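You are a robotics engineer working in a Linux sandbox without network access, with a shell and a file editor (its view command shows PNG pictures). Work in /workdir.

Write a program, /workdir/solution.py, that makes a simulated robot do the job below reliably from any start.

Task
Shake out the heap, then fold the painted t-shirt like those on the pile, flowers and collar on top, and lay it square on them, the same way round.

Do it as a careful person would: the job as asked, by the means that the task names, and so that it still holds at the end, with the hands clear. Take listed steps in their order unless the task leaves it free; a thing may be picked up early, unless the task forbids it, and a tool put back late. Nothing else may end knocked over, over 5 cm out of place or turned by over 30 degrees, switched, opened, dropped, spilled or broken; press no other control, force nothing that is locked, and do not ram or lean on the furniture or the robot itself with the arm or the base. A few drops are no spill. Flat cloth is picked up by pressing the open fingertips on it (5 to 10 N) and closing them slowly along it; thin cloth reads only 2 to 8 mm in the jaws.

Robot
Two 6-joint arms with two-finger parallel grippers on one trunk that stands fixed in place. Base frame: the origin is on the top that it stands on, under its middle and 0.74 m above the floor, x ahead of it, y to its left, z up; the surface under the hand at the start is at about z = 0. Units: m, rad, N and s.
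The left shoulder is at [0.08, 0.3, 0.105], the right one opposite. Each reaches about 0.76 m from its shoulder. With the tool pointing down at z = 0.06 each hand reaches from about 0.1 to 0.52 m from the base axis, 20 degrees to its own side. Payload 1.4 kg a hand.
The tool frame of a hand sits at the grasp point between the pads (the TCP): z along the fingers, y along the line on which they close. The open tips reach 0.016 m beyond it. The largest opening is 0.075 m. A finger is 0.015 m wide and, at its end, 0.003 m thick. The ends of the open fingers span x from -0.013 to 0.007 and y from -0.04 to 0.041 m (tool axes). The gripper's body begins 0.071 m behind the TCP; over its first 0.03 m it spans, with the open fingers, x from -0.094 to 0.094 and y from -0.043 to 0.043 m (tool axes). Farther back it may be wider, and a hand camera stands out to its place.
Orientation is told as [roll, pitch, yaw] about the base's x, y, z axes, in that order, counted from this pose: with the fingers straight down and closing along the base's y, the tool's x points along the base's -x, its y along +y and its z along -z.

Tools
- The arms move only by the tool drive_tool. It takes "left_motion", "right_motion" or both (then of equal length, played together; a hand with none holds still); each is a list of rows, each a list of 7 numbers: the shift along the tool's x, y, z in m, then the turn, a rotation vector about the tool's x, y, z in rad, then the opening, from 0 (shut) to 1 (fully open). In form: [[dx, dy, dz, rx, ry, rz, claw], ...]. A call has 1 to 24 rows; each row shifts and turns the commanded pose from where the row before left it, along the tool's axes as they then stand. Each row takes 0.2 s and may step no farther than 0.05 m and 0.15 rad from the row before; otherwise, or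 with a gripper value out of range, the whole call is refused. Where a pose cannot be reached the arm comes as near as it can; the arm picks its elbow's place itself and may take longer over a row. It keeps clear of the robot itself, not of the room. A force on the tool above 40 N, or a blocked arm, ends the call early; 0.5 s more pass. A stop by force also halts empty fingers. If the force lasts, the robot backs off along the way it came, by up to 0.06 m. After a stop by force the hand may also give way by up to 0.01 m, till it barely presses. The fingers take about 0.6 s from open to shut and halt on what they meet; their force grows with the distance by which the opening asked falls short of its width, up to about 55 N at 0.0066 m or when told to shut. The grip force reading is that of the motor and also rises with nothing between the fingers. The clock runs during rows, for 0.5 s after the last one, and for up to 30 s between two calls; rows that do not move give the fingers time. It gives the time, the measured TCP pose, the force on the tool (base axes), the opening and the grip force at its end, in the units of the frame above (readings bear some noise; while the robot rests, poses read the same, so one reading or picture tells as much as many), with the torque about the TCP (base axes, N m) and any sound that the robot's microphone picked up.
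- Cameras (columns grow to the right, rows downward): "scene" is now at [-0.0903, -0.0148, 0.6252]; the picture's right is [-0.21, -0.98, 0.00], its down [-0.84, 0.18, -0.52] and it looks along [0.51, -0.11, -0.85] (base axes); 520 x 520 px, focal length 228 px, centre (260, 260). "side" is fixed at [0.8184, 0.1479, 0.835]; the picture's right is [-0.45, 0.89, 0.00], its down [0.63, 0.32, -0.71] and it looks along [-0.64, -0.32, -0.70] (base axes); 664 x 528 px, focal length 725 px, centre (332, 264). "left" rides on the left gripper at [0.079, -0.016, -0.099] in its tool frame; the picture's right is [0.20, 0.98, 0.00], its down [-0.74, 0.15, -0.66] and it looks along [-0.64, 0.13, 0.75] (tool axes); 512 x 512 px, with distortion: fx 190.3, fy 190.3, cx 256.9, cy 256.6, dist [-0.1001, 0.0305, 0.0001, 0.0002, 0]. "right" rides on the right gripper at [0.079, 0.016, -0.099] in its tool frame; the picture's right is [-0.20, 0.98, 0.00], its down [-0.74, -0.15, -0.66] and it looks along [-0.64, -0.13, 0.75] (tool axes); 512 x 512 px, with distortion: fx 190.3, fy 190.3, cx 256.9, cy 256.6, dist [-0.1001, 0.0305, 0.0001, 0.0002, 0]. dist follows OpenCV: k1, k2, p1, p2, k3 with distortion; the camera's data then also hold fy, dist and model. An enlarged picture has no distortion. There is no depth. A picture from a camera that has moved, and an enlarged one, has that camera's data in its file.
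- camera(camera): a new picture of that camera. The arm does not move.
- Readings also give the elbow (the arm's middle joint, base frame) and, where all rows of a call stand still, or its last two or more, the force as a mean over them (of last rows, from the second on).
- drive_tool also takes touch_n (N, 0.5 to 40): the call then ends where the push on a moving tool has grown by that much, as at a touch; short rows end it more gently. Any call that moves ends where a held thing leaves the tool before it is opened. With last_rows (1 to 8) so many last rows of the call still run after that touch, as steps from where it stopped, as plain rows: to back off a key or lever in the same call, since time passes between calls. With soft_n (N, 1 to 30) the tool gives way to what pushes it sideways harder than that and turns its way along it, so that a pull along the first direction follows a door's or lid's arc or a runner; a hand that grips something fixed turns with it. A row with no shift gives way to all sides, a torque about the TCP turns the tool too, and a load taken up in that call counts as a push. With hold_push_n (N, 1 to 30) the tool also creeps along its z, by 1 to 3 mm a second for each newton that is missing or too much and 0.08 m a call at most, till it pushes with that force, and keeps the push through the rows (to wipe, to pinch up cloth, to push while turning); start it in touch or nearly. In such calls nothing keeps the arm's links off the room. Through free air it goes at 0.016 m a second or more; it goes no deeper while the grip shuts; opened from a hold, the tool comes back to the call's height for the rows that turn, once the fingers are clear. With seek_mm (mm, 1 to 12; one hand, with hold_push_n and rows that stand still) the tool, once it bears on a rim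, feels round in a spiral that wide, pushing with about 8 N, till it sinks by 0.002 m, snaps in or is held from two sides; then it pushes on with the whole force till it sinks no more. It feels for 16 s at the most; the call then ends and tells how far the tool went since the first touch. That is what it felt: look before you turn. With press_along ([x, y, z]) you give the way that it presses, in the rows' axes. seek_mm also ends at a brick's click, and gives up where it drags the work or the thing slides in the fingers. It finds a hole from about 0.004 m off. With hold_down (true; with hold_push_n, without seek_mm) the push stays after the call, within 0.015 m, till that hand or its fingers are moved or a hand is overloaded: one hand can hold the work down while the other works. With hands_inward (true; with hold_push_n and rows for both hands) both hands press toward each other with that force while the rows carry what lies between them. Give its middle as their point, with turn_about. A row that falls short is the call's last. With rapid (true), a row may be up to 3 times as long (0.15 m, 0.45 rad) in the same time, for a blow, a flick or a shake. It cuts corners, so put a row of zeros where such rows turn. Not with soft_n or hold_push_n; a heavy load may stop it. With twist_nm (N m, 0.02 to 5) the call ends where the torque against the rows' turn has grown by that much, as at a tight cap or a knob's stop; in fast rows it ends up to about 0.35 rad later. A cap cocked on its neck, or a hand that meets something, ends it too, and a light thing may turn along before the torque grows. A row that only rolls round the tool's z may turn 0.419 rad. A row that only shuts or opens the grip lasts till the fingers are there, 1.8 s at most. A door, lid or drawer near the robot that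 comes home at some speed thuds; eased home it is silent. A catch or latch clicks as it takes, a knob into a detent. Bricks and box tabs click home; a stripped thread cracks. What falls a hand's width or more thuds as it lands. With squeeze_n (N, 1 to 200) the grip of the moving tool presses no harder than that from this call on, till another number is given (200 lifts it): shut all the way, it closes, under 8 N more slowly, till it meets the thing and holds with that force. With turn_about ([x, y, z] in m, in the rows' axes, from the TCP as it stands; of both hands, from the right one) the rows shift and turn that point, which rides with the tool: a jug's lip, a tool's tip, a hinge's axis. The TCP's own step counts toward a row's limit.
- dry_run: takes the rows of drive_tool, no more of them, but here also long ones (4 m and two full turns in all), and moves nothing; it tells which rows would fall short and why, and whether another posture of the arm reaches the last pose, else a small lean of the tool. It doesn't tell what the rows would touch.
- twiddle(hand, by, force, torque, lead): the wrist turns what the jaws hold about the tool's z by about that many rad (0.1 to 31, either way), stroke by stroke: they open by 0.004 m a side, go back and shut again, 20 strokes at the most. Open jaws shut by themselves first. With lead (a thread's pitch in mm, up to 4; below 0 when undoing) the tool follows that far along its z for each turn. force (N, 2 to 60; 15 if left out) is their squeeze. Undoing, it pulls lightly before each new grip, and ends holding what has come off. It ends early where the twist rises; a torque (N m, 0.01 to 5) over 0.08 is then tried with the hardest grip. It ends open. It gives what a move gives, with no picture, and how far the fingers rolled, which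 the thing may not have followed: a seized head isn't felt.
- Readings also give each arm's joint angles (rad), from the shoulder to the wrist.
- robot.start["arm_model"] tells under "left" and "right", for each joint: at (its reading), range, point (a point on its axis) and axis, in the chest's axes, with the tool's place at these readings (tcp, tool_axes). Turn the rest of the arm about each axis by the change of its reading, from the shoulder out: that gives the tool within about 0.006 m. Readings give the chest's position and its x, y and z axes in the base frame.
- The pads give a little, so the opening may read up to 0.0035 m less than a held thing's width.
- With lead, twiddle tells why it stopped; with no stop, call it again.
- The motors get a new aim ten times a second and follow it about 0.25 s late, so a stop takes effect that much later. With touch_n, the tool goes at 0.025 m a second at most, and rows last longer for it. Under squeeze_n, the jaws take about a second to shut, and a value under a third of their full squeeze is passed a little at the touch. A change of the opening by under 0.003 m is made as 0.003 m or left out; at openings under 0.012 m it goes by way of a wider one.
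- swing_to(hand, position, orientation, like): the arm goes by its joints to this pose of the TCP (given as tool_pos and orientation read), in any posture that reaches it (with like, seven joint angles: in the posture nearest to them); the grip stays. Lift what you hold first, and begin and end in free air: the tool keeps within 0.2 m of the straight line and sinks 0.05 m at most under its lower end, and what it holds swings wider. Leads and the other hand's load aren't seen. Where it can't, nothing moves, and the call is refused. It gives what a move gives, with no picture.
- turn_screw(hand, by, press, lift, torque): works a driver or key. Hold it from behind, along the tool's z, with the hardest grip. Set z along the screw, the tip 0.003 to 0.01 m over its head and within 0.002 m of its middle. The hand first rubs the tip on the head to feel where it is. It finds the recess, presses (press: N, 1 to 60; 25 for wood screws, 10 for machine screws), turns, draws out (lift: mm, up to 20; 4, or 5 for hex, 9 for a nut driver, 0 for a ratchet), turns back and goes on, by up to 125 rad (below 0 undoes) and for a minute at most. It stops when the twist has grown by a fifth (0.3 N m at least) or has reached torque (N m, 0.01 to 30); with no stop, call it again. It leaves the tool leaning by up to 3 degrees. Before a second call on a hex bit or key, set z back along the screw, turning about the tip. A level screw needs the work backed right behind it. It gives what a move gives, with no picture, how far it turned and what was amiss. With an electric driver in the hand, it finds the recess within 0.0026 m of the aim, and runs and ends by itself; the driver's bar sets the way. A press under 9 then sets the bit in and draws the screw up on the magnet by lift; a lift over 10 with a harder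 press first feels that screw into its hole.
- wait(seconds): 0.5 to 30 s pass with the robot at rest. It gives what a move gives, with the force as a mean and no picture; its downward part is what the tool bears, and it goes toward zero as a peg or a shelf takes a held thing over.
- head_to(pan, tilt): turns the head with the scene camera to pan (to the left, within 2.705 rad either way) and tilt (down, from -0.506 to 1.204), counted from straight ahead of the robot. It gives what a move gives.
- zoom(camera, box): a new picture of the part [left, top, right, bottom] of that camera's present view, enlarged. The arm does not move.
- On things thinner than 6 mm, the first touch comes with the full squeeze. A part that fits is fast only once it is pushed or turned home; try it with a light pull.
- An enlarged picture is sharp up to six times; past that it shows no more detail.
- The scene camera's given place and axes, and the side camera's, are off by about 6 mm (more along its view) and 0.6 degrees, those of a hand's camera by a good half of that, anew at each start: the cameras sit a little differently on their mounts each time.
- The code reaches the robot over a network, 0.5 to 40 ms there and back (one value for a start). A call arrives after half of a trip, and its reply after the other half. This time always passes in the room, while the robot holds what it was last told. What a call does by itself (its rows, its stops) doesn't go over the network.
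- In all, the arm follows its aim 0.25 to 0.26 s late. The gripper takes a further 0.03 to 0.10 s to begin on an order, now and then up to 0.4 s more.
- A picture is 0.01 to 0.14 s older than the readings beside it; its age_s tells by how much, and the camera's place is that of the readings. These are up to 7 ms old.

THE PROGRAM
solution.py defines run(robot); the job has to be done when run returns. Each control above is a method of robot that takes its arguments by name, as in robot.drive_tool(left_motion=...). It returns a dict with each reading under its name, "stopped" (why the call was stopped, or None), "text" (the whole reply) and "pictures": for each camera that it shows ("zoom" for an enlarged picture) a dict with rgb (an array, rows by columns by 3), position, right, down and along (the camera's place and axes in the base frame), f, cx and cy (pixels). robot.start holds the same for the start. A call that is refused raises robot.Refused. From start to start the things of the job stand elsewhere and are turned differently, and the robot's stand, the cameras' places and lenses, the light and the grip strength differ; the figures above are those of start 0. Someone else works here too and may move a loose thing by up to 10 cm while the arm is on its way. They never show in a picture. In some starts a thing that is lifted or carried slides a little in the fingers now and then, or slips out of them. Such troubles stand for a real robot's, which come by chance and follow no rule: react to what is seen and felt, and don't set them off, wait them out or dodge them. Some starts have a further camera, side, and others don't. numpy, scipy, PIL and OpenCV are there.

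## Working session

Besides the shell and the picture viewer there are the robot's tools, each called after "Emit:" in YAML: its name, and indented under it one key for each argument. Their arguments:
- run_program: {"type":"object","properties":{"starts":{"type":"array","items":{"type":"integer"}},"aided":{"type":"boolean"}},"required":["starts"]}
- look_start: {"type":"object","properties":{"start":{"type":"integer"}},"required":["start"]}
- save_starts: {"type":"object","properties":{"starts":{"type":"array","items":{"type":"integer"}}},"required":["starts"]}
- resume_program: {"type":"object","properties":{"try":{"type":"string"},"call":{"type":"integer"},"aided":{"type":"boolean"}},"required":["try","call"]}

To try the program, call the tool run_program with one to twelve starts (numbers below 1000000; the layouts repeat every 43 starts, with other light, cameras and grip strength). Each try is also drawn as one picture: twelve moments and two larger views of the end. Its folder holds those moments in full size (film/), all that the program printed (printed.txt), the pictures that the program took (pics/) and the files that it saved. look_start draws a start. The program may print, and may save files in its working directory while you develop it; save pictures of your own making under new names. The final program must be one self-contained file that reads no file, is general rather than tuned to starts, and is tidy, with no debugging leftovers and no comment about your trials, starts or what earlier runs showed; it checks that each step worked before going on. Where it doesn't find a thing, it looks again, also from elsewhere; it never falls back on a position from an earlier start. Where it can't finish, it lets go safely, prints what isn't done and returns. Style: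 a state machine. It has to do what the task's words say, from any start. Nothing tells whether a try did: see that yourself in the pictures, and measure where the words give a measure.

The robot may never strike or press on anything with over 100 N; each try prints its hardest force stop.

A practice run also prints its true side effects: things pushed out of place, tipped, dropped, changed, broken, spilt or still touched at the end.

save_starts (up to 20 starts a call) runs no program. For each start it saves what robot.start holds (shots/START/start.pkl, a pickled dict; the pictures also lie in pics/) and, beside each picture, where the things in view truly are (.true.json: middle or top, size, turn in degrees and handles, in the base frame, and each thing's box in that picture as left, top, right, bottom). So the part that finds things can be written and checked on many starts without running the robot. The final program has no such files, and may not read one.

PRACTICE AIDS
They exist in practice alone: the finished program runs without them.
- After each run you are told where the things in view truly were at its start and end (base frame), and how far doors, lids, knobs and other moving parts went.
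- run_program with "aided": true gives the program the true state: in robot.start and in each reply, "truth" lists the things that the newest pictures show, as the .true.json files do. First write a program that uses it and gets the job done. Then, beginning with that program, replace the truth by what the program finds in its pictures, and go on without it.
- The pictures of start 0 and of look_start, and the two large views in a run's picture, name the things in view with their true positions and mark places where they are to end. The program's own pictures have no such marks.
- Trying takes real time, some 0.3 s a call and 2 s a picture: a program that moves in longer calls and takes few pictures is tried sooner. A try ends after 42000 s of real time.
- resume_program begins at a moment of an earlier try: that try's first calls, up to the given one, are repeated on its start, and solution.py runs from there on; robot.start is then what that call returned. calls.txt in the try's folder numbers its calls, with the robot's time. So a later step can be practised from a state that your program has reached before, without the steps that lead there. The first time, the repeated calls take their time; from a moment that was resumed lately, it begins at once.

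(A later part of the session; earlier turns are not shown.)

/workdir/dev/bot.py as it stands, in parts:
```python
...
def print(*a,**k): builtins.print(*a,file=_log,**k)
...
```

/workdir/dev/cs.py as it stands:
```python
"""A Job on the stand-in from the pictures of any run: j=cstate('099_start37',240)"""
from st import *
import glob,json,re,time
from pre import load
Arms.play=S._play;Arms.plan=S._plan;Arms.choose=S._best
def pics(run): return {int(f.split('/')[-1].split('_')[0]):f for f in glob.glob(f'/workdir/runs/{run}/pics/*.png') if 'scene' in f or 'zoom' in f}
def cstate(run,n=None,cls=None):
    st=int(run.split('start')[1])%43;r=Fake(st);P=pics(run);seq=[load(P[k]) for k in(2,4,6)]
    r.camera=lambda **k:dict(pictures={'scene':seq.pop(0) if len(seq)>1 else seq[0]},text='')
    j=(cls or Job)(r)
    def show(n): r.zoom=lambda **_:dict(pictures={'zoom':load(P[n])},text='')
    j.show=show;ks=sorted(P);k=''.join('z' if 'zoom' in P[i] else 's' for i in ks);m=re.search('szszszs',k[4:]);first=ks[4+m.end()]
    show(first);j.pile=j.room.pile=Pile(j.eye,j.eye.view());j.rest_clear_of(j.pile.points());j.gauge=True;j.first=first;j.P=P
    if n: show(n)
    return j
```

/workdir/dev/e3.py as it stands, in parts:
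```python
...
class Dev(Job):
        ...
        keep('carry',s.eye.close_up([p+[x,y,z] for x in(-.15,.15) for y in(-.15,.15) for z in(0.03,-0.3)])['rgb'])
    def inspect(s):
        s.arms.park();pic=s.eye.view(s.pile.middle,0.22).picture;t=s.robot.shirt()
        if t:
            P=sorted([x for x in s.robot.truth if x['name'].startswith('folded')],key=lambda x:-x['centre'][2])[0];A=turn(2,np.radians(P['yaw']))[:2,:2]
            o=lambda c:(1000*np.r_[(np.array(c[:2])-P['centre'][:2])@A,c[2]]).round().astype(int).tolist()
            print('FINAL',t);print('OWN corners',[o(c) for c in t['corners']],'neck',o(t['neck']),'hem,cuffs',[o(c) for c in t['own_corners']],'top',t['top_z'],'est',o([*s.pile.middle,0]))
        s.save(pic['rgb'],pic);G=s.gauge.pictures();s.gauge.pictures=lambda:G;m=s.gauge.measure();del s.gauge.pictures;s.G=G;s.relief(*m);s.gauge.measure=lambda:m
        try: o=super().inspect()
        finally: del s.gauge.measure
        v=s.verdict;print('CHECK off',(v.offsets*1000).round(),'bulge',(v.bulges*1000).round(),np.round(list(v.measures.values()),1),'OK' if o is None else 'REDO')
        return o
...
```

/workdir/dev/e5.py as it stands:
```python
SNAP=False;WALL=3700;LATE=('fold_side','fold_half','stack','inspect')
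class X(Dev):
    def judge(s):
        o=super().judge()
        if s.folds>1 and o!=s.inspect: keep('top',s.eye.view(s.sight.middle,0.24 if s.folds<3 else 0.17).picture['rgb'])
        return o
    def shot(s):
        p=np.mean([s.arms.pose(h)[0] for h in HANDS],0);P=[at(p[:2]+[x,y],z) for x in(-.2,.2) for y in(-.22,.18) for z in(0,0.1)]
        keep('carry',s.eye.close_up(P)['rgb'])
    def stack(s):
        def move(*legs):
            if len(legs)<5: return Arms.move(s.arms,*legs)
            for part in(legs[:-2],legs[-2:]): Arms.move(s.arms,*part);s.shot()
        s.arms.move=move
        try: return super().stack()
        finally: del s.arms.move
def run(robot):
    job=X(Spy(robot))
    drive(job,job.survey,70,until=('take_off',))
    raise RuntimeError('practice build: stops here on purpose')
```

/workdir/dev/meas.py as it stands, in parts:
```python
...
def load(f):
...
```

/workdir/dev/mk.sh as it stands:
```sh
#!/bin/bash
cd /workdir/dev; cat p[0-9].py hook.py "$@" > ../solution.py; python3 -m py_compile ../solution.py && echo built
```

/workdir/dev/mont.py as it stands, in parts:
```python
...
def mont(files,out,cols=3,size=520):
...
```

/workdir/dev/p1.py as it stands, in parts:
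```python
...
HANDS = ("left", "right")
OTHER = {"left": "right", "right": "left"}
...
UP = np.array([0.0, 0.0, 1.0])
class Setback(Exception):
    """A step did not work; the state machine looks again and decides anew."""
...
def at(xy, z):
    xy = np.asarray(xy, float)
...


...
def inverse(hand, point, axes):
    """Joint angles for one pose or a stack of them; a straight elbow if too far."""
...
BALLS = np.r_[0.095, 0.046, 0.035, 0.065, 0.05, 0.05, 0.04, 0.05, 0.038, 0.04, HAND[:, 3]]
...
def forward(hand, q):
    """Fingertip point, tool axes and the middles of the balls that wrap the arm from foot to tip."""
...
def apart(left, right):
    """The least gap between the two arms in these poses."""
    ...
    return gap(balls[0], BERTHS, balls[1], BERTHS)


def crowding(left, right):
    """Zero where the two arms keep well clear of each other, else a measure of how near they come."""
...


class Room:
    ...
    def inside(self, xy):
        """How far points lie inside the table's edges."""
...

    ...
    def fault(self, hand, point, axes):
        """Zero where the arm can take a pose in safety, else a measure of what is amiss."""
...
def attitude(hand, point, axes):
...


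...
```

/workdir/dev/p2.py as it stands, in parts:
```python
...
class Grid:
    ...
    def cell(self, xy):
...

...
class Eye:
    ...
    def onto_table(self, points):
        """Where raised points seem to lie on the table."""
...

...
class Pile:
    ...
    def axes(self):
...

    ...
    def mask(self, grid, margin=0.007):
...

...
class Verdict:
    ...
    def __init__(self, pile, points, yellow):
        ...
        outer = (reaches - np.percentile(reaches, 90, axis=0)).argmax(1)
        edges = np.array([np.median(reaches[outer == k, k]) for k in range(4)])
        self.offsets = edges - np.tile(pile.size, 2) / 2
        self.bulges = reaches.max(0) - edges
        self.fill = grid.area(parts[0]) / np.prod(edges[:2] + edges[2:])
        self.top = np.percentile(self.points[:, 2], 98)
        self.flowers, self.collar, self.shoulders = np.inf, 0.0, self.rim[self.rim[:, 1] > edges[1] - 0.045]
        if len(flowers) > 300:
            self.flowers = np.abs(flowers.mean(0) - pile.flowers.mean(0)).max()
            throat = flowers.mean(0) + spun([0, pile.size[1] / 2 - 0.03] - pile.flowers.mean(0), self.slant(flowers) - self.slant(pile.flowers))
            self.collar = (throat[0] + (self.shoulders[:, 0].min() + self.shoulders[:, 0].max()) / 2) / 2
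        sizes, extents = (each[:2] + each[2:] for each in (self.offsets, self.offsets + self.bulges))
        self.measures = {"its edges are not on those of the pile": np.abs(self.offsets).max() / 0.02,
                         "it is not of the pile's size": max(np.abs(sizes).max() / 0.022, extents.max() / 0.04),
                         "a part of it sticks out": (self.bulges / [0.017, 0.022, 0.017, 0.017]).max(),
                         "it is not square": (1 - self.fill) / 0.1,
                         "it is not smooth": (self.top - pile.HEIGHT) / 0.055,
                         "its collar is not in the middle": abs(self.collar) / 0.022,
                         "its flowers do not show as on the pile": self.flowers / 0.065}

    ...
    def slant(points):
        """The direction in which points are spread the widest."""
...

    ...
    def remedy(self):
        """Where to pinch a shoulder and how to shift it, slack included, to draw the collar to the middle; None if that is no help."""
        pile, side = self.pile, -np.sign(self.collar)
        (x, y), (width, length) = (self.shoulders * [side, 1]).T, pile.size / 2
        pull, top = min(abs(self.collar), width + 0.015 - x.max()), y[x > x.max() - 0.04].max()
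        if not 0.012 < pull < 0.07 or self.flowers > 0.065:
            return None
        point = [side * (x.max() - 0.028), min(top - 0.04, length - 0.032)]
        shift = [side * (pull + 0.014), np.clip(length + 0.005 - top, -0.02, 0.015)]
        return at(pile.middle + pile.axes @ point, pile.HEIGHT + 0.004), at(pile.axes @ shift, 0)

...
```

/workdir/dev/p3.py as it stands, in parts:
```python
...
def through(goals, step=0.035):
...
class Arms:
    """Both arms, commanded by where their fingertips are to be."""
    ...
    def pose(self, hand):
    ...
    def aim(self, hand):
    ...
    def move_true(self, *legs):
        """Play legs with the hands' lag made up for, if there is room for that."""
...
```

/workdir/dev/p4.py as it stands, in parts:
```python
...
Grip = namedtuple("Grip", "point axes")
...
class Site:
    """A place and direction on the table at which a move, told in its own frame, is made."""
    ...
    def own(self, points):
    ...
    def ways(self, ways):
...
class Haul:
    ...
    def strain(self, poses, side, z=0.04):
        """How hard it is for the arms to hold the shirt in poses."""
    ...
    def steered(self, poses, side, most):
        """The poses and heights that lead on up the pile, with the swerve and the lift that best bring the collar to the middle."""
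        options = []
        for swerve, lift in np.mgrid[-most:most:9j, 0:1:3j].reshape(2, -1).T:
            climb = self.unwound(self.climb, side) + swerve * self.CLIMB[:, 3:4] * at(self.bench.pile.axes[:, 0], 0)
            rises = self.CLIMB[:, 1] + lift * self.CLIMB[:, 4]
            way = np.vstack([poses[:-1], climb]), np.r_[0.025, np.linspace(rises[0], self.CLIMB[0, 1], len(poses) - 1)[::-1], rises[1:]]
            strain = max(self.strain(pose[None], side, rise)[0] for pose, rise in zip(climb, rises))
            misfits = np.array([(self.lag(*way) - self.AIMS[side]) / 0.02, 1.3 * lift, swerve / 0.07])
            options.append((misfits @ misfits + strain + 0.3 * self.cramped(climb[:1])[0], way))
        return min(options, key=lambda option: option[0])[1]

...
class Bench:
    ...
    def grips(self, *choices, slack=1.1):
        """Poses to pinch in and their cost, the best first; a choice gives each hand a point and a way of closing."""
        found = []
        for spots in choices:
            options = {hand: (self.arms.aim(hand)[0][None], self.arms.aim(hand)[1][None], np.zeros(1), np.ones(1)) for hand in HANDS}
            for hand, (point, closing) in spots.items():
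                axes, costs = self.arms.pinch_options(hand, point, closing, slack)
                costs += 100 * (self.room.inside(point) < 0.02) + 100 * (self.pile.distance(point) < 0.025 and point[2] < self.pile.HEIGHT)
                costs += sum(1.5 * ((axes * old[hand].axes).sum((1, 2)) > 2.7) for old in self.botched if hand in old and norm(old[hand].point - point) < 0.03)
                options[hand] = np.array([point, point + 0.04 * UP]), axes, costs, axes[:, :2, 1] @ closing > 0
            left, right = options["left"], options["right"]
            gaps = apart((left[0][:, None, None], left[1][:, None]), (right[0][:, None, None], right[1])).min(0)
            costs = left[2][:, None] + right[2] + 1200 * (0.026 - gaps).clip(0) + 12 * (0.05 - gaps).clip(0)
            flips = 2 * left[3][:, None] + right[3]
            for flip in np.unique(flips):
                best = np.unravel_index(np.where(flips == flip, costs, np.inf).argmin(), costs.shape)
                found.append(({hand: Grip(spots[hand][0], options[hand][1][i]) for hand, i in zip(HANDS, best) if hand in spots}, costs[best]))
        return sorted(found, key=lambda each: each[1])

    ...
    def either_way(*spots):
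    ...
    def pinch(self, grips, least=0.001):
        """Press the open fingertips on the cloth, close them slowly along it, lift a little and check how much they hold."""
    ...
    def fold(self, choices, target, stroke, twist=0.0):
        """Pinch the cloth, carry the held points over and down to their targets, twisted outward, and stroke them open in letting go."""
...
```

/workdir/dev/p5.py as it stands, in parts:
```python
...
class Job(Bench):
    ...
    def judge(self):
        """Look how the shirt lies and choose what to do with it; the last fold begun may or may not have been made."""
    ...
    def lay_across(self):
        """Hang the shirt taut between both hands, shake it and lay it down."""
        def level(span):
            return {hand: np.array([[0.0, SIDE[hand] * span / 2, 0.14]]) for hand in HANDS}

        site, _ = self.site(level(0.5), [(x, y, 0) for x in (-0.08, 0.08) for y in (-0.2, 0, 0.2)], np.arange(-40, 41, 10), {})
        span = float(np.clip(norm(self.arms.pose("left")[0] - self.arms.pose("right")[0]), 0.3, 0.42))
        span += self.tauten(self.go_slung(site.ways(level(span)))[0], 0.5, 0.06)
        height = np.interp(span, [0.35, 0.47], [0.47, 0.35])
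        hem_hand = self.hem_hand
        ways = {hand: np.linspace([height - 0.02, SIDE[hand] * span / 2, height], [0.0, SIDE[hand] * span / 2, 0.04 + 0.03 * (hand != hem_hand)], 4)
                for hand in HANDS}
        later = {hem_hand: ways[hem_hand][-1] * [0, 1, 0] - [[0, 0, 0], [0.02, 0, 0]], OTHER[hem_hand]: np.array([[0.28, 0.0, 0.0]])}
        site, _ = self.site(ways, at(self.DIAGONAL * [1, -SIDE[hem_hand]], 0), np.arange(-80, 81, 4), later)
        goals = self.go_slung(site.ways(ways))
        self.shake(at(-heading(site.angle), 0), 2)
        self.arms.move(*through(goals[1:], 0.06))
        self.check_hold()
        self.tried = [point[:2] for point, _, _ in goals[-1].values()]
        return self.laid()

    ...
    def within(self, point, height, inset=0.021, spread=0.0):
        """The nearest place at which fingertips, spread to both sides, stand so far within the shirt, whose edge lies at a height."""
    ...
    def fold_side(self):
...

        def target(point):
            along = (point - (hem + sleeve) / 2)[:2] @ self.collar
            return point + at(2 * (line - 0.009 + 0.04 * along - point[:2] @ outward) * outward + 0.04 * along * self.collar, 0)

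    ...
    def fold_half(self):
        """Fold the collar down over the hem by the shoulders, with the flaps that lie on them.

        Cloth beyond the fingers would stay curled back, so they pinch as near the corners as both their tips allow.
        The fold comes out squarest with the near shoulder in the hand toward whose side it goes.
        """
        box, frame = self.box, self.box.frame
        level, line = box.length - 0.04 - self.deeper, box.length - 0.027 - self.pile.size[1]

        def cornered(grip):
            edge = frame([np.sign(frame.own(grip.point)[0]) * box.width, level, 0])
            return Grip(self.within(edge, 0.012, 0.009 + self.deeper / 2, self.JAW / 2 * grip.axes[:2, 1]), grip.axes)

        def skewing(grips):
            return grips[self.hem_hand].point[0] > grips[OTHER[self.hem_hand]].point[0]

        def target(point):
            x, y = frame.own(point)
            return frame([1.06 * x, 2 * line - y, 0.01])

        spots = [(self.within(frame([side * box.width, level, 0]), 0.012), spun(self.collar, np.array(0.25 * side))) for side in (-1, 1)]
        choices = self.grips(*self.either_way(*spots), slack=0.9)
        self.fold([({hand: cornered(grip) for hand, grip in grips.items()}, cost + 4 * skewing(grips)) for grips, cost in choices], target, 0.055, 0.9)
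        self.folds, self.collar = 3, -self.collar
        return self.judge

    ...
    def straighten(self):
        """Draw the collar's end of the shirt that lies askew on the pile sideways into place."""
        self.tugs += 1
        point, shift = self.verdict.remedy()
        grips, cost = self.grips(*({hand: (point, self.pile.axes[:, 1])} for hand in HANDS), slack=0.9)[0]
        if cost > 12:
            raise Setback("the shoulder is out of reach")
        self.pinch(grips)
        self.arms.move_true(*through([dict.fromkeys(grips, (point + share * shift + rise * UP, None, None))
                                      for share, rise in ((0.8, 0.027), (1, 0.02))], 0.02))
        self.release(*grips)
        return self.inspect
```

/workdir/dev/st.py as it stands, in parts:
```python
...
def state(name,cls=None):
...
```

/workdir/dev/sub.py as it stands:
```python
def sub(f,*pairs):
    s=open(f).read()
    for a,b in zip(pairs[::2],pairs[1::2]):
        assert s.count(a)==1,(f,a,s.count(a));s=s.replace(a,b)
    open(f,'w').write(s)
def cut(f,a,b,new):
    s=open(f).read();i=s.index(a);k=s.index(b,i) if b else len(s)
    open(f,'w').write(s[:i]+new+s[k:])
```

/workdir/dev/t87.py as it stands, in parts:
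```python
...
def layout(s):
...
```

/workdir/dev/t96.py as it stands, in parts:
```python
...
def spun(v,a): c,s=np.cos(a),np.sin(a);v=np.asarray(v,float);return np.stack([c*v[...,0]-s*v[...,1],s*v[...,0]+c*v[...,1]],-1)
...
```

```bash
cd /workdir/dev; python3 - <<'E'
from sub import *
sub('p2.py','''            self.flowers = np.abs(flowers.mean(0) - pile.flowers.mean(0)).max()
            throat = flowers.mean(0) + spun([0, pile.size[1] / 2 - 0.03] - pile.flowers.mean(0), self.slant(flowers) - self.slant(pile.flowers))
            self.collar = (throat[0] + (self.shoulders[:, 0].min() + self.shoulders[:, 0].max()) / 2) / 2
''','''            shift = flowers.mean(0) - pile.flowers.mean(0)
            self.flowers = np.abs(shift).max()
            self.collar = 1.35 * (shift[0] - 0.009) - 0.022 * (self.slant(flowers) - self.slant(pile.flowers))
''','''        point = [side * (x.max() - 0.028), min(top - 0.04, length - 0.032)]
''','''        points = np.array([(side * (x.max() - inset), min(top - 0.04, length - 0.032) - back) for inset, back in ((0.028, 0), (0.03, 0.025), (0.055, 0.02))])
''','''        return at(pile.middle + pile.axes @ point, pile.HEIGHT + 0.004), at(pile.axes @ shift, 0)''','''        return at(pile.middle + points @ pile.axes.T, pile.HEIGHT + 0.004), at(pile.axes @ shift, 0)''',
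'"""Where to pinch a shoulder and how to shift it, slack included, to draw the collar to the middle; None if that is no help."""',
'"""Points to pinch a shoulder at, the best first, and the shift, slack included, that centres the collar; None if that is no help."""')
sub('p5.py','''        point, shift = self.verdict.remedy()
        grips, cost = self.grips(*({hand: (point, self.pile.axes[:, 1])} for hand in HANDS), slack=0.9)[0]
        if cost > 12:
            raise Setback("the shoulder is out of reach")
        self.pinch(grips)
        self.arms.move_true(*through([dict.fromkeys(grips, (point + share * shift + rise * UP, None, None))
                                      for share, rise in ((0.8, 0.027), (1, 0.02))], 0.02))
''','''        points, shift = self.verdict.remedy()
        choices = (self.grips(*({hand: (point, self.pile.axes[:, 1])} for hand in HANDS), slack=0.9)[0] for point in points)
        grips = next((grips for grips, cost in choices if cost < 7), None)
        if not grips:
            raise Setback("the shoulder is out of reach")
        self.pinch(grips)
        self.arms.move_true(*through([{hand: (grip.point + share * shift + rise * UP, None, None) for hand, grip in grips.items()}
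                                      for share, rise in ((0.8, 0.027), (1, 0.02))], 0.02))
''')
sub('p4.py','''            strain = max(self.strain(pose[None], side, rise)[0] for pose, rise in zip(climb, rises))
''','''            strain = sum(self.strain(pose[None], side, rise)[0] for pose, rise in zip(climb[:4], rises))
''','misfits @ misfits + strain + 0.3','misfits @ misfits + 0.5 * strain + 0.3')
E
./mk.sh e3.py e5.py; (python3 t99.py 101_start17 101_start18 101_start41 098_start0 091_start16 094_start1 > a.txt 2>&1 & python3 t100.py; wait); cat a.txt
cat > t102.py <<'E'
"""lay_across sites in all layouts"""
from t87 import *
from mont import mont
ims=[]
class Stop(Exception): pass
for s in map(int,sys.argv[2:]):
    j=layout(s);G=j.grid;im=np.where((j.room.inside(G.xy)>0)[...,None],235,150).astype('u1').repeat(3,2);im[j.pile.mask(G)]=(200,120,120);Q=lambda c:np.round(G.cell(np.array(c)[...,:2])[...,::-1]).astype('i4');txt=str(s)
    for h in HANDS:
        for b,r in zip(forward(h,inverse(h,*j.arms.rests[h]))[2],BALLS): cv2.circle(im,Q(j.eye.onto_table(b)).tolist(),int(r*500),(90,90,90),1)
    old=j.site
    for span,col in((0.5,(0,0,255)),(0.45,(0,150,0))):
        calls=[]
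        def site(*a):
            if not calls: calls.append(0);return Site(np.array([.3,0]),0.),0
            calls.append((a,old(*a)));raise Stop
        j.site=site;j.go_slung=lambda w:[0];j.tauten=lambda *a:span-0.42
        try: j.lay_across()
        except Stop: pass
        a,(st,c)=calls[1];cv2.polylines(im,[Q(st(a[1][:11]))],True,col,2);txt+=f' {c:.1f}';print(s,span,st.origin,np.degrees(st.angle).round(),round(c,2))
    im=im[40:470,40:580].copy();cv2.putText(im,txt,(5,30),0,1,(0,0,0),2);ims.append(im)
pickle.dump(ims,open(f'/tmp/ims{sys.argv[1]}.pkl','wb'))
E
cat > two.sh <<'E'
#!/bin/bash
python3 t102.py 0 2 3 5 6 9 10 12 14 21 22 25 26 > a.txt 2>&1 & python3 t102.py 1 27 28 29 30 31 13 39 37 15 20 38 41 > b.txt 2>&1; wait; tail -n2 a.txt b.txt
python3 -c "
import pickle;from mont import mont
mont(sum([pickle.load(open(f'/tmp/ims{i}.pkl','rb')) for i in(0,1)],[]),'m.png',6,280)"
E
chmod +x two.sh; time ./two.sh
```

```text
built
101_start17 inspect 2 side 1 cost 6.4 6.2 lag 17 x [-24. -30. -30. -18.  -4.  -2.] h [170. 180. 170.] t 3
101_start18 inspect 2 side 1 cost 5.0 6.4 lag 20 x [-16. -40. -45. -27.  -7.  -2.] h [135. 148. 153.] t 3
101_start41 inspect 3 side 1 cost 11.8 7.8 lag 68 x [120.  30.   0.  -0.   0.   0.] h [170. 180. 170.] t 5
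098_start0 inspect 3 side 1 cost 7.6 8.6 lag 28 x [ 44. -25. -45. -27.  -7.  -2.] h [170. 180. 170.] t 6
091_start16 inspect 3 side 1 cost 9.9 7.5 lag 18 x [  0. -40. -50. -30.  -8.  -3.] h [170. 180. 170.] t 8
094_start1 inspect 2 side 1 cost 7.5 5.1 lag 23 x [ -4. -25. -30. -18.  -5.  -2.] h [170. 180. 170.] t 3
==> a.txt <==
26 0.5 [ 0.225 -0.09 ] 32.0 0.09
26 0.45 [ 0.21  -0.075] 28.0 0.28

==> b.txt <==
41 0.5 [ 0.195 -0.09 ] 16.0 0.07
41 0.45 [ 0.195 -0.09 ] 16.0 0.07Traceback (most recent call last):
  File "/workdir/dev/t100.py", line 13, in <module>
    g,c=j.grips(*({h:(r[0],j.pile.axes[:,1])} for h in HANDS),slack=0.9)[0];h=list(g)[0]
        ~~~~~~~^^^^^^^^^^^^^^^^^^^^^^^^^^^^^^^^^^^^^^^^^^^^^^^^^^^^^^^^^
  File "/workdir/solution.py", line 1386, in grips
    axes, costs = self.arms.pinch_options(hand, point, closing, slack)
                  ~~~~~~~~~~~~~~~~~~~~~~~^^^^^^^^^^^^^^^^^^^^^^^^^^^^^
  File "/workdir/solution.py", line 976, in pinch_options
    return np.take_along_axis(axes, best[..., None, None], -3), np.take_along_axis(costs, best, -1)
           ~~~~~~~~~~~~~~~~~~^^^^^^^^^^^^^^^^^^^^^^^^^^^^^^^^^
    return arr[_make_along_axis_idx(arr_shape, indices, axis)]
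               ~~~~~~~~~~~~~~~~~~~~^^^^^^^^^^^^^^^^^^^^^^^^^^
    raise ValueError(
        "`indices` and `arr` must have the same number of dimensions")
ValueError: `indices` and `arr` must have the same number of dimensions

real	0m36.541s
user	1m6.335s
sys	0m5.728s
```

View /workdir/dev/m.png

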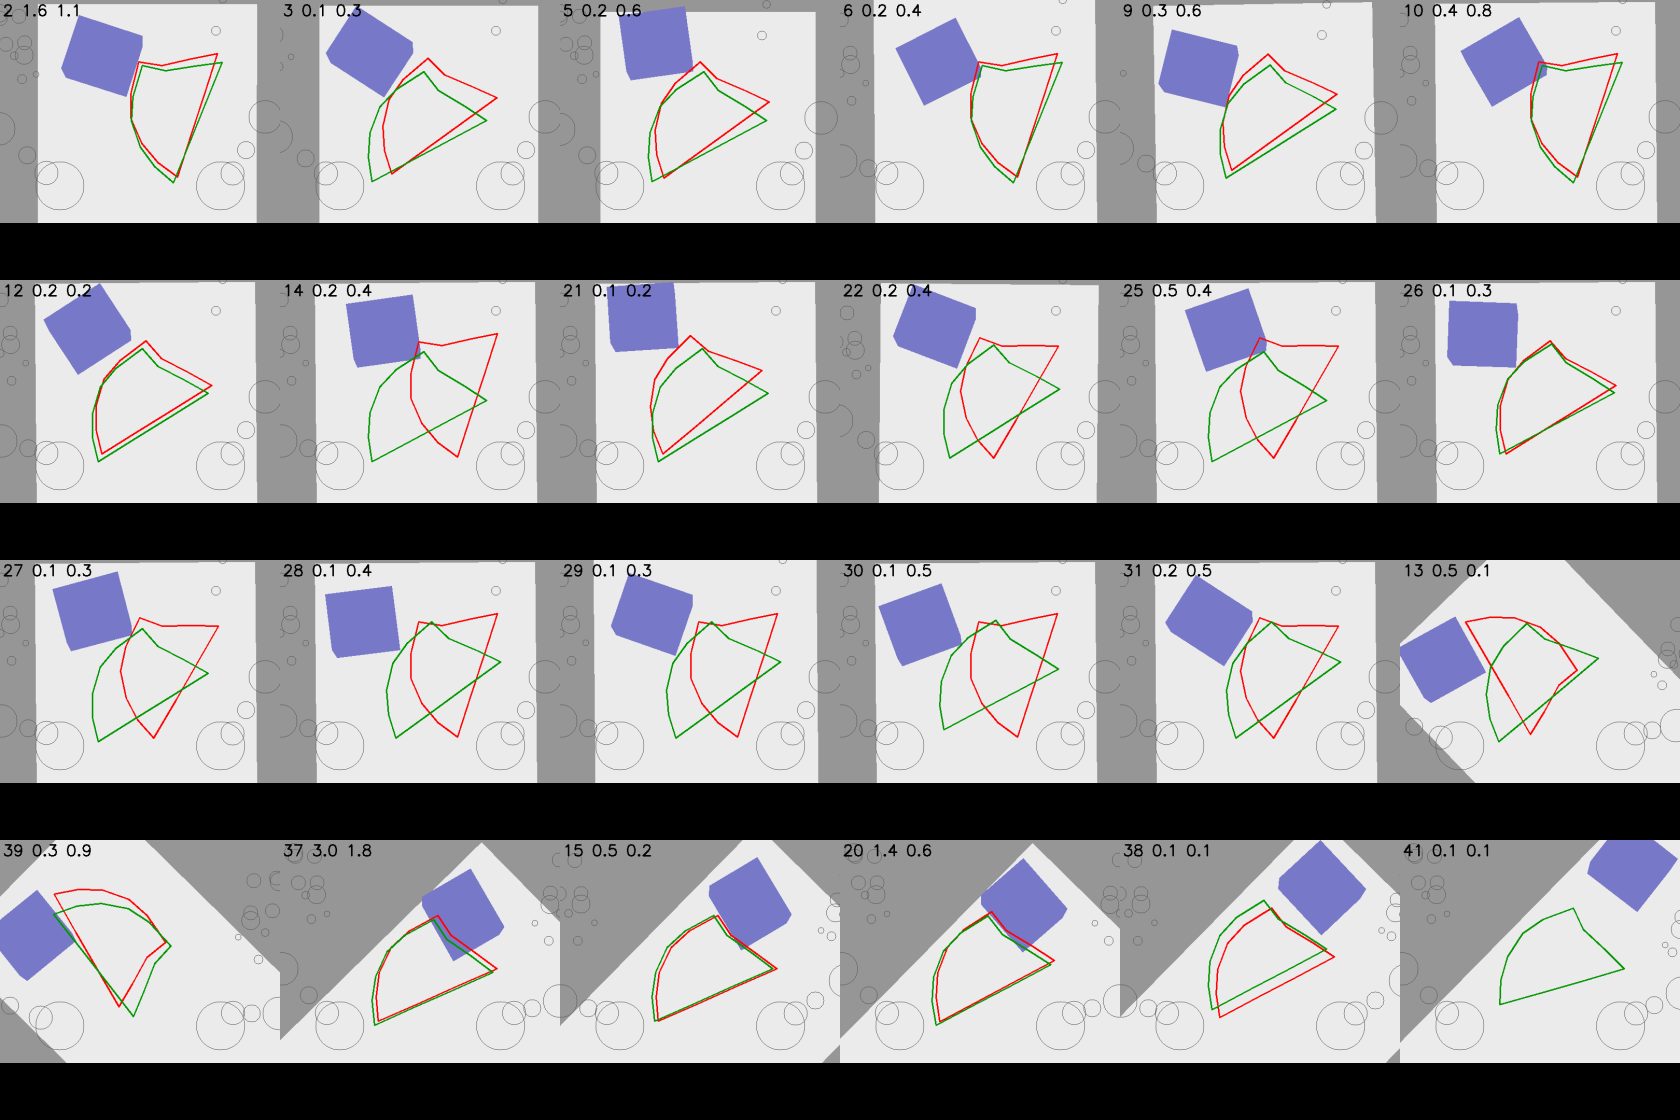

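```bash
cd /workdir/dev; python3 - <<'E'
from sub import *
sub('p5.py','''np.arange(-80, 81, 4), later)
''','''np.arange(-80, 81, 4), later,
                            lambda site: 100 * (0.05 - self.room.inside(site(ways[OTHER[hem_hand]][-1]))).clip(0))
''')
sub('t100.py','''        g,c=j.grips(*({h:(r[0],j.pile.axes[:,1])} for h in HANDS),slack=0.9)[0];h=list(g)[0]
''','''        for p in r[0]:
            g,c=j.grips(*({h:(p,j.pile.axes[:,1])} for h in HANDS),slack=0.9)[0];h=list(g)[0]
            if c<7: break
        r=p,r[1]
''')
E
./mk.sh e3.py e5.py; python3 t100.py > a.txt 2>&1 &
for s in 20 41 13; do grep -n -B9 -A9 "SETBACK the arms have no clear" ../runs/101_start$s/log.txt | grep -E "KEEP|STATE|PINCH|faults|SETBACK" | cut -c1-250; done; wait; cat a.txt
```

```text
built
299-KEEP k009_judge 168
301-KEEP k010_top 
302-STATE fold_half call 169 t 255.3 wall 4240
305-PINCH {'left': (array([0.28 , 0.148]), array([-0.01,  0.31, -1.53])), 'right': (array([0.13 , 0.138]), array([-0.01,  0.1 ,  1.68]))}
306-  faults [0.048, 0.061, 0.021, 0.019, 0.019] {'left': array([0.28, 0.15, 0.06]), 'right': array([0.13, 0.14, 0.06])}
307:SETBACK the arms have no clear way
308-STATE recover call 169 t 255.3 wall 4246
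309-STATE judge call 169 t 255.3 wall 4246
312-KEEP k011_judge 170
314-KEEP k012_top 
315-STATE fold_half call 171 t 255.3 wall 4253
244-KEEP k007_judge 148
246-KEEP k008_top 
247-STATE fold_half call 149 t 239.9 wall 3233
250-PINCH {'left': (array([0.294, 0.144]), array([-0.01,  0.21, -1.54])), 'right': (array([0.132, 0.128]), array([ 0.  , -0.  ,  0.95]))}
251-  faults [0.078, 0.099, 0.02, 0.019, 0.019] {'left': array([0.29, 0.14, 0.06]), 'right': array([0.13, 0.13, 0.06])}
252:SETBACK the arms have no clear way
253-STATE recover call 149 t 239.9 wall 3237
254-STATE judge call 149 t 239.9 wall 3237
257-KEEP k009_judge 150
259-KEEP k010_top 
260-STATE fold_half call 151 t 239.9 wall 3243
242-KEEP k007_judge 146
244-KEEP k008_top 
245-STATE fold_half call 147 t 242.8 wall 3376
248-PINCH {'left': (array([0.31 , 0.204]), array([-0.08, -0.07,  0.76])), 'right': (array([0.192, 0.19 ]), array([ 0.59, -0.22, -0.32]))}
249-  faults [0.029, 0.074, 0.029, 0.015, 0.015] {'left': array([0.31, 0.2 , 0.06]), 'right': array([0.19, 0.19, 0.06])}
250:SETBACK the arms have no clear way
251-STATE recover call 147 t 242.8 wall 3382
252-STATE judge call 147 t 242.8 wall 3382
255-KEEP k009_judge 148
257-KEEP k010_top 
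258-STATE fold_half call 149 t 242.8 wall 3387
094_start1 collar 44 worst 2.0 inspect right cost 0.3 closing [ 17. -98.] at [-64.  55.] by [-29.  15.]
095_start1 collar 27 worst 1.4 inspect right cost 0.3 closing [ 17. -98.] at [-62.  65.] by [-32.  14.]
096_start9 collar -29 worst 1.3 inspect left cost 0.0 closing [-17. -98.] at [59. 84.] by [ 33. -20.]
097_start17 collar 4 worst 1.6 
097_start17 collar 5 worst 1.3 
097_start2 collar 31 worst 1.4 inspect left cost 4.2 closing [-17. -98.] at [-33.  64.] by [-34. -14.]
097_start24 collar -8 worst 0.8 
097_start29 collar 19 worst 1.3 
097_start4 collar 20 worst 1.5 inspect left cost 5.0 closing [-50. -87.] at [-45.  57.] by [-34. -11.]
097_start4 collar 6 worst 1.4 
097_start8 collar 10 worst 0.7 
098_start0 collar -13 worst 1.8 
098_start32 collar 8 worst 1.2 
101_start17 collar 28 worst 1.3 inspect right cost 0.3 closing [ 17. -98.] at [-52.  70.] by [-42.   9.]
101_start18 collar 34 worst 1.5 inspect right cost 3.0 closing [ 77. -64.] at [-52.  72.] by [-43.   8.]
101_start20 collar 8 worst 0.9 
101_start29 collar -36 worst 1.7 inspect left cost 0.1 closing [-17. -98.] at [59. 85.] by [ 34. -20.]
101_start38 collar 34 worst 1.5 inspect right cost 0.4 closing [ 34. -94.] at [-60.  70.] by [-39.  12.]
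101_start41 collar 27 worst 1.3 the shoulder is out of reach right cost 16.1 closing [ 50. -87.] at [-15.  58.] by [-41.   3.]
101_start7 collar -42 worst 1.9 
```

```bash
cd /workdir/dev; cat > t103.py <<'E'
from st import *
Arms.play=S._play;S.print=lambda *a,**k:None
for n in sys.argv[1:]:
    j=state(n);j.state='x';f=j.judge();print('==',n,f.__name__);ob=j.best_course
    def bc(ch,co):
        for g,c in ch[:4]:
            print('  choice %.1f'%c,{h:(x.point[:2],attitude(h,*x).round(2)) for h,x in g.items()},[np.array([j.room.fault(h,g[h].point+z*UP,g[h].axes) for h in HANDS]+[apart(*[(g[h].point+z*UP,g[h].axes) for h in HANDS])]) for z in(0,0.055)])
        o=ob(ch,co);print('  chosen %.1f'%o[0],{h:attitude(h,*x).round(2) for h,x in o[1].items()});return o
    j.best_course=bc
    try: f()
    except Setback as e: print('SETBACK',e,[f for f,_ in S._faults],[j.arms.aim(h)[0] for h in HANDS])
E
python3 t103.py 101_start20/k009_judge 101_start41/k007_judge 101_start13/k007_judge; grep -n -A14 "^def apart" p1.py; grep -n -A60 "^class Room" p1.py
```

```text
== 101_start20/k009_judge fold_half
  choice 5.5 {'left': (array([0.136, 0.138]), array([ 0.  , -0.  ,  1.23])), 'right': (array([0.29, 0.14]), array([ 0.31, -0.  , -0.01]))} [array([0.   , 0.   , 0.057]), array([0.   , 0.   , 0.055])]
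  choice 1.5 {'left': (array([0.29, 0.14]), array([ 0.03,  0.21, -1.71])), 'right': (array([0.134, 0.144]), array([ 0.14, -0.28, -1.1 ]))} [array([0.   , 0.   , 0.021]), array([0.   , 0.   , 0.006])]
  choice 1.5 {'left': (array([0.28 , 0.148]), array([-0.01,  0.31, -1.53])), 'right': (array([0.13 , 0.138]), array([-0.01,  0.1 ,  1.68]))} [array([0.   , 0.   , 0.029]), array([0.   , 0.   , 0.013])]
  choice 5.8 {'left': (array([0.132, 0.144]), array([ 0.08, -0.07, -0.69])), 'right': (array([0.262, 0.154]), array([ 0.07, -0.31,  1.81]))} [array([0.   , 0.   , 0.033]), array([0.   , 0.   , 0.033])]
  chosen 5.5 {'left': array([-0.01,  0.31, -1.53]), 'right': array([-0.01,  0.1 ,  1.68])}
SETBACK the arms have no clear way [0.048, 0.061, 0.021, 0.019, 0.019] [array([0.4, 0.3, 0.1]), array([ 0.319, -0.326,  0.16 ])]
== 101_start41/k007_judge fold_half
  choice 0.9 {'left': (array([0.294, 0.144]), array([-0.01,  0.21, -1.54])), 'right': (array([0.132, 0.128]), array([ 0.  , -0.  ,  0.95]))} [array([0.   , 0.   , 0.026]), array([0.   , 0.   , 0.013])]
  choice 5.3 {'left': (array([0.134, 0.128]), array([ 0.  , -0.  ,  1.35])), 'right': (array([0.304, 0.134]), array([ 0.31, -0.02, -0.06]))} [array([0.   , 0.   , 0.059]), array([0.   , 0.   , 0.059])]
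  choice 1.4 {'left': (array([0.304, 0.134]), array([ 0.02,  0.1 , -1.72])), 'right': (array([0.138, 0.134]), array([ 0.13, -0.29, -1.13]))} [array([0.   , 0.   , 0.026]), array([0.   , 0.   , 0.012])]
  choice 5.9 {'left': (array([0.128, 0.13 ]), array([ 0.12, -0.4 , -1.27])), 'right': (array([0.294, 0.136]), array([ 0.31, -0.07, -0.21]))} [array([0.   , 0.   , 0.054]), array([0.   , 0.   , 0.054])]
  chosen 4.5 {'left': array([-0.01,  0.21, -1.54]), 'right': array([ 0.  , -0.  ,  0.95])}
SETBACK the arms have no clear way [0.078, 0.099, 0.02, 0.019, 0.019] [array([0.4, 0.3, 0.1]), array([ 0.336, -0.417,  0.16 ])]
== 101_start13/k007_judge fold_half
  choice 7.9 {'left': (array([0.188, 0.19 ]), array([ 0.01, -0.21,  1.61])), 'right': (array([0.32 , 0.208]), array([0.62, 0.07, 0.1 ]))} [array([0.   , 0.   , 0.026]), array([0.   , 0.   , 0.026])]
  choice 4.9 {'left': (array([0.31 , 0.214]), array([ 0.  , -0.  ,  1.49])), 'right': (array([0.192, 0.19 ]), array([0.62, 0.08, 0.11]))} [array([0.   , 0.   , 0.012]), array([0.   , 0.   , 0.012])]
  choice 5.9 {'left': (array([0.31 , 0.214]), array([-0.04, -0.42, -1.66])), 'right': (array([0.192, 0.19 ]), array([0.62, 0.08, 0.11]))} [array([0.   , 0.   , 0.014]), array([0.   , 0.   , 0.014])]
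  choice 6.0 {'left': (array([0.31 , 0.204]), array([-0.08, -0.07,  0.76])), 'right': (array([0.192, 0.19 ]), array([ 0.59, -0.22, -0.32]))} [array([0.   , 0.   , 0.023]), array([0.   , 0.   , 0.016])]
  chosen 9.2 {'left': array([-0.08, -0.07,  0.76]), 'right': array([ 0.59, -0.22, -0.32])}
SETBACK the arms have no clear way [0.029, 0.074, 0.029, 0.015, 0.015] [array([0.151, 0.628, 0.1  ]), array([ 0.27 , -0.365,  0.1  ])]
145:def apart(left, right):
146-    """The least gap between the two arms in these poses."""
147-    balls = [forward(hand, inverse(hand, *pose))[2] for hand, pose in zip(HANDS, (left, right))]
148-    return gap(balls[0], BERTHS, balls[1], BERTHS)
149-
150-
151-def crowding(left, right):
152-    """Zero where the two arms keep well clear of each other, else a measure of how near they come."""
153-    return 1.5 * (0.026 - apart(left, right)).clip(0)
154-
155-
156-class Room:
157-    """The table top as four edges, and the walls that stand along some of them."""
158-    SHELF_DEPTH, SHELF_HEIGHT = 0.115, 0.435
159-
156:class Room:
157-    """The table top as four edges, and the walls that stand along some of them."""
158-    SHELF_DEPTH, SHELF_HEIGHT = 0.115, 0.435
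159-
160-    def __init__(self, normals, offsets, walled):
161-        self.normals, self.offsets, self.walled = normals, offsets, walled
162-        self.hemmed_in = {hand: self.from_walls(BASE[hand]) < 0.25 for hand in HANDS}
163-        self.pile = None
164-
165-    def from_walls(self, xy):
166-        return (self.offsets - xy @ self.normals.T)[..., self.walled].min(-1, initial=1.0)
167-
168-    def inside(self, xy):
169-        """How far points lie inside the table's edges."""
170-        return (self.offsets - np.asarray(xy)[..., :2] @ self.normals.T).min(-1)
171-
172-    def clearance(self, balls):
173-        """The least gap between the arm and a wall, or a shelf that the wall may carry."""
174-        apart = self.offsets[self.walled] - balls[..., 4:, :2] @ self.normals[self.walled].T
175-        beside, below = apart - self.SHELF_DEPTH, self.SHELF_HEIGHT - balls[..., 4:, 2:]
176-        shelf = np.where((beside > 0) & (below > 0), np.hypot(beside, below), np.maximum(beside, below))
177-        return (np.minimum(apart - 0.02, shelf) - BALLS[4:, None]).min((-1, -2), initial=1.0)
178-
179-    def fault(self, hand, point, axes):
180-        """Zero where the arm can take a pose in safety, else a measure of what is amiss."""
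181-        q = inverse(hand, point, axes)
182-        tip, _, balls = forward(hand, q)
183-        limits = np.maximum(JOINT_LOW + 0.05 - q, q - JOINT_HIGH + 0.05).clip(0).sum(-1)
184-        limits += self.hemmed_in[hand] * (-q[..., 1]).clip(0)
185-        low = (BALLS[4:-1] - 0.005 + np.minimum(point[..., 2:], 0) - balls[..., 4:-1, 2]).clip(0).max(-1)
186-        if self.pile:
187-            low += (BALLS[7:-2] - self.pile.clearance(balls[..., 7:-2, :])).clip(0).max(-1)
188-        own = np.minimum(gap(balls[..., 7:, :], BALLS[7:], balls[..., :4, :], BALLS[:4]) - 0.02,
189-                         gap(balls[..., 4:, :], BALLS[4:], TRUNK[:, :3], TRUNK[:, 3]) - 0.005)
190-        outward = point[..., :2] - BASE[hand]
191-        folded = (0.07 - ((balls[..., 8, :2] - BASE[hand]) * outward).sum(-1) / (norm(outward) + 1e-6)).clip(0)
192-        return (folded + 0.3 * limits + (norm(tip - point) - 1e-4).clip(0) + low
193-                + 2 * (0.02 - self.clearance(balls)).clip(0) + (-own).clip(0) + (0.13 - norm(outward)).clip(0))
194-
195-    def lean(self, hand, point, angles):
196-        """The attitude leant in or out as little as lets the arm reach the point, and the fault left."""
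197-        angles = np.clip(angles, [-1.2, -1.3, -1.9], [2.2, 1.3, 1.9])
198-        if self.fault(hand, point, tool_axes(hand, point, angles)) == 0:
199-            return angles, 0.0
200-        options = np.tile(angles, (90, 1))
201-        options[:, 0] = np.linspace(-0.8, 2.0, 90)
202-        faults = self.fault(hand, point, tool_axes(hand, point, options))
203-        best = np.argmin(faults * 200 + np.abs(options[:, 0] - angles[0]))
204-        return options[best], faults[best]
205-
206-    def lean_along(self, hand, points, angles):
207-        """The attitudes along a way, leant smoothly in or out where reach and walls demand it."""
208-        if self.fault(hand, points, tool_axes(hand, points, angles))[1:].max() < 1e-3:
209-            return angles
210-        leans = np.arange(-20, 21) * 0.04
211-        options = angles[:, None] + leans[:, None] * [1, 0, 0]
212-        costs = 200 * self.fault(hand, points[:, None], tool_axes(hand, points[:, None], options)) + np.abs(leans)
213-        costs[0, leans != 0] = np.inf
214-        costs[-1] *= 20
215-        change = np.abs(leans[:, None] - leans)
216-        change = np.where(change < 0.13, 10 * change ** 2, np.inf)
```

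```bash
cd /workdir/dev; python3 - <<'E'
from sub import *
sub('p4.py','np.array([point, point + 0.04 * UP])','np.array([point, point + 0.05 * UP])')
cut('p5.py','''        def cornered(grip):''','''        def target(point):
            x, y = frame''','''        def cornered(grips, cost):
            shifts = {hand: self.within(frame([np.sign(frame.own(point)[0]) * box.width, level, 0]), 0.012, 0.009 + self.deeper / 2,
                                        self.JAW / 2 * axes[:2, 1]) - point for hand, (point, axes) in grips.items()}
            for share in (1, 0.7, 0.35, 0):
                moved = {hand: Grip(point + share * shifts[hand], axes) for hand, (point, axes) in grips.items()}
                if crowding(*[(at(point, np.array([0, 0.055])), axes) for point, axes in moved.values()]).max() < 0.01:
                    break
            return moved, cost + 2 * (1 - share) + 4 * (grips[self.hem_hand].point[0] > grips[OTHER[self.hem_hand]].point[0])

''')
sub('p5.py','''        choices = self.grips(*self.either_way(*spots), slack=0.9)
        self.fold([({hand: cornered(grip) for hand, grip in grips.items()}, cost + 4 * skewing(grips)) for grips, cost in choices], target, 0.055, 0.9)
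''','''        self.fold([cornered(*choice) for choice in self.grips(*self.either_way(*spots), slack=0.9)], target, 0.055, 0.9)
''')
E
grep -n -A5 "^def at" p1.py; ./mk.sh e3.py e5.py; L=$(for s in 20 41 13 17 18 38 7 29; do echo 101_start$s/$(grep -B6 -m1 "STATE fold_half" ../runs/101_start$s/log.txt | grep -o "k0.._judge"); done); python3 t103.py $L | grep -v "^  choice"
```

```text
53:def at(xy, z):
54-    xy = np.asarray(xy, float)
55-    return np.stack(np.broadcast_arrays(xy[..., 0], xy[..., 1], z), -1)
56-
57-
58-def turn(axis, angle):
--
232:def attitude(hand, point, axes):
233-    m = turn(2, -bearing(np.asarray(point)[..., :2] - BASE[hand])) @ axes
234-    return np.stack([np.arctan2(m[..., 0, 2], -m[..., 2, 2]), -np.arcsin(np.clip(m[..., 1, 2], -1, 1)),
235-                     np.arctan2(m[..., 1, 0], m[..., 1, 1])], -1)
236-
237-
built
== 101_start20/k009_judge fold_half
  chosen 5.7 {'left': array([ 0.01,  0.1 , -1.71]), 'right': array([ 0.19, -0.25, -0.93])}
== 101_start41/k007_judge fold_half
  chosen 2.9 {'left': array([-0.01,  0.21, -1.54]), 'right': array([-0.01,  0.1 ,  1.65])}
== 101_start13/k007_judge fold_half
  chosen 9.2 {'left': array([-0.08, -0.07,  0.77]), 'right': array([ 0.59, -0.22, -0.31])}
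== 101_start17/k007_judge fold_half
  chosen 2.8 {'left': array([ 0.04,  0.21, -1.75]), 'right': array([-0.01,  0.21,  1.62])}
== 101_start18/k009_judge fold_half
  chosen 2.6 {'left': array([-0.03,  0.31, -1.47]), 'right': array([ 0.  , -0.  ,  1.37])}
== 101_start38/k008_judge fold_half
  chosen 3.1 {'left': array([-0.01,  0.1 , -1.49]), 'right': array([0.07, 0.08, 0.84])}
== 101_start7/k006_judge fold_half
  chosen 4.8 {'left': array([-0.02,  0.1 , -1.38]), 'right': array([ 0.23, -0.35, -0.97])}
== 101_start29/k010_judge fold_half
  chosen 3.5 {'left': array([ 0.01,  0.1 , -1.66]), 'right': array([0.02, 0.1 , 1.35])}
```

```bash
cd /workdir/dev; (timeout 280 python3 t87.py 1 0 2 5 9 11 13 14 16 19 21 23 > a.txt 2>&1 & timeout 280 python3 t87.py 1 25 33 34 37 39 40 41 42 15 3 12 > b.txt 2>&1; wait); cat a.txt b.txt | paste - - | cut -c1-220
```

```text
0 site [ 0.255 -0.015] 15.0 cost 8.5 along 0.0	     fold_side:0.4[[180,-82],[137,-409]] fold_half:2.7A stack:5.8
2 site [0.27 0.  ] 25.0 cost 10.3 along 0.0	     fold_side:0.6[[182,-85],[136,-408]] fold_half:2.8A stack:4.8
5 site [0.285 0.03 ] 25.0 cost 8.1 along 0.0	     fold_side:0.5[[181,-85],[136,-407]] fold_half:3.0A stack:3.1
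9 site [0.3  0.03] 40.0 cost 13.5 along 0.0006	     fold_side:2.4[[179,-83],[135,-405]] fold_half:2.4A stack:4.4
11 site [0.255 0.015] 20.0 cost 5.9 along 0.0002	     fold_side:0.3[[182,-85],[137,-408]] fold_half:2.6A stack:3.3
13 site [0.27 0.03] 10.0 cost 5.8 along 0.0008	     fold_side:0.2[[181,-85],[136,-410]] fold_half:6.4A stack:2.4
14 site [0.27  0.015] 20.0 cost 8.0 along 0.0002	     fold_side:0.4[[181,-85],[136,-408]] fold_half:3.0A stack:3.9
16 site [ 0.255 -0.015] 15.0 cost 8.8 along 0.0	25 site [0.285 0.03 ] 25.0 cost 8.5 along 0.0
     fold_side:0.7[[177,-83],[136,-406]] fold_half:2.9A stack:4.7	33 site [0.3  0.03] 40.0 cost 14.0 along 0.0006
     fold_side:1.8[[180,-84],[135,-405]] fold_half:2.5A stack:6.2	34 site [0.255 0.   ] 5.0 cost 10.9 along 0.0
     fold_side:0.8[[183,-84],[128,-411]] fold_half:4.7A stack:3.7	37 site [0.225 0.   ] 10.0 cost 40.4 along 0.008
     fold_side:0.7[[138,-92],[137,-298]] fold_half:7.6A stack:JUDGED-take_corner(3.5)	39 site [0.255 0.09 ] -15.0 cost 7.6 along 0.0
     fold_side:0.3[[178,-83],[137,-409]] fold_half:12.6A stack:4.4	40 site [0.27 0.03] 25.0 cost 6.0 along 0.0
     fold_side:0.4[[182,-85],[136,-408]] fold_half:2.3A stack:3.6	41 site [ 0.225 -0.015] 15.0 cost 15.7 along 0.0036
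     fold_side:0.2[[147,-77],[137,-409]] fold_half:2.3A stack:9.1	42 site [ 0.255 -0.015] 15.0 cost 8.7 along 0.0
```

```bash
cd /workdir/dev; python3 - <<'E'
from sub import *
sub('e5.py','''def run(robot):''','''    def inspect(s):
        o=super().inspect();print('COLLAR',round(1000*s.verdict.collar),s.verdict.remedy() and (1000*s.verdict.remedy()[1][:2]@s.pile.axes).round())
        return s.straighten if o is None and s.tugs<1 and s.verdict.remedy() else o
def run(robot):''','WALL=3700','WALL=3500')
E
./mk.sh e3.py e5.py
```

```text
built
```

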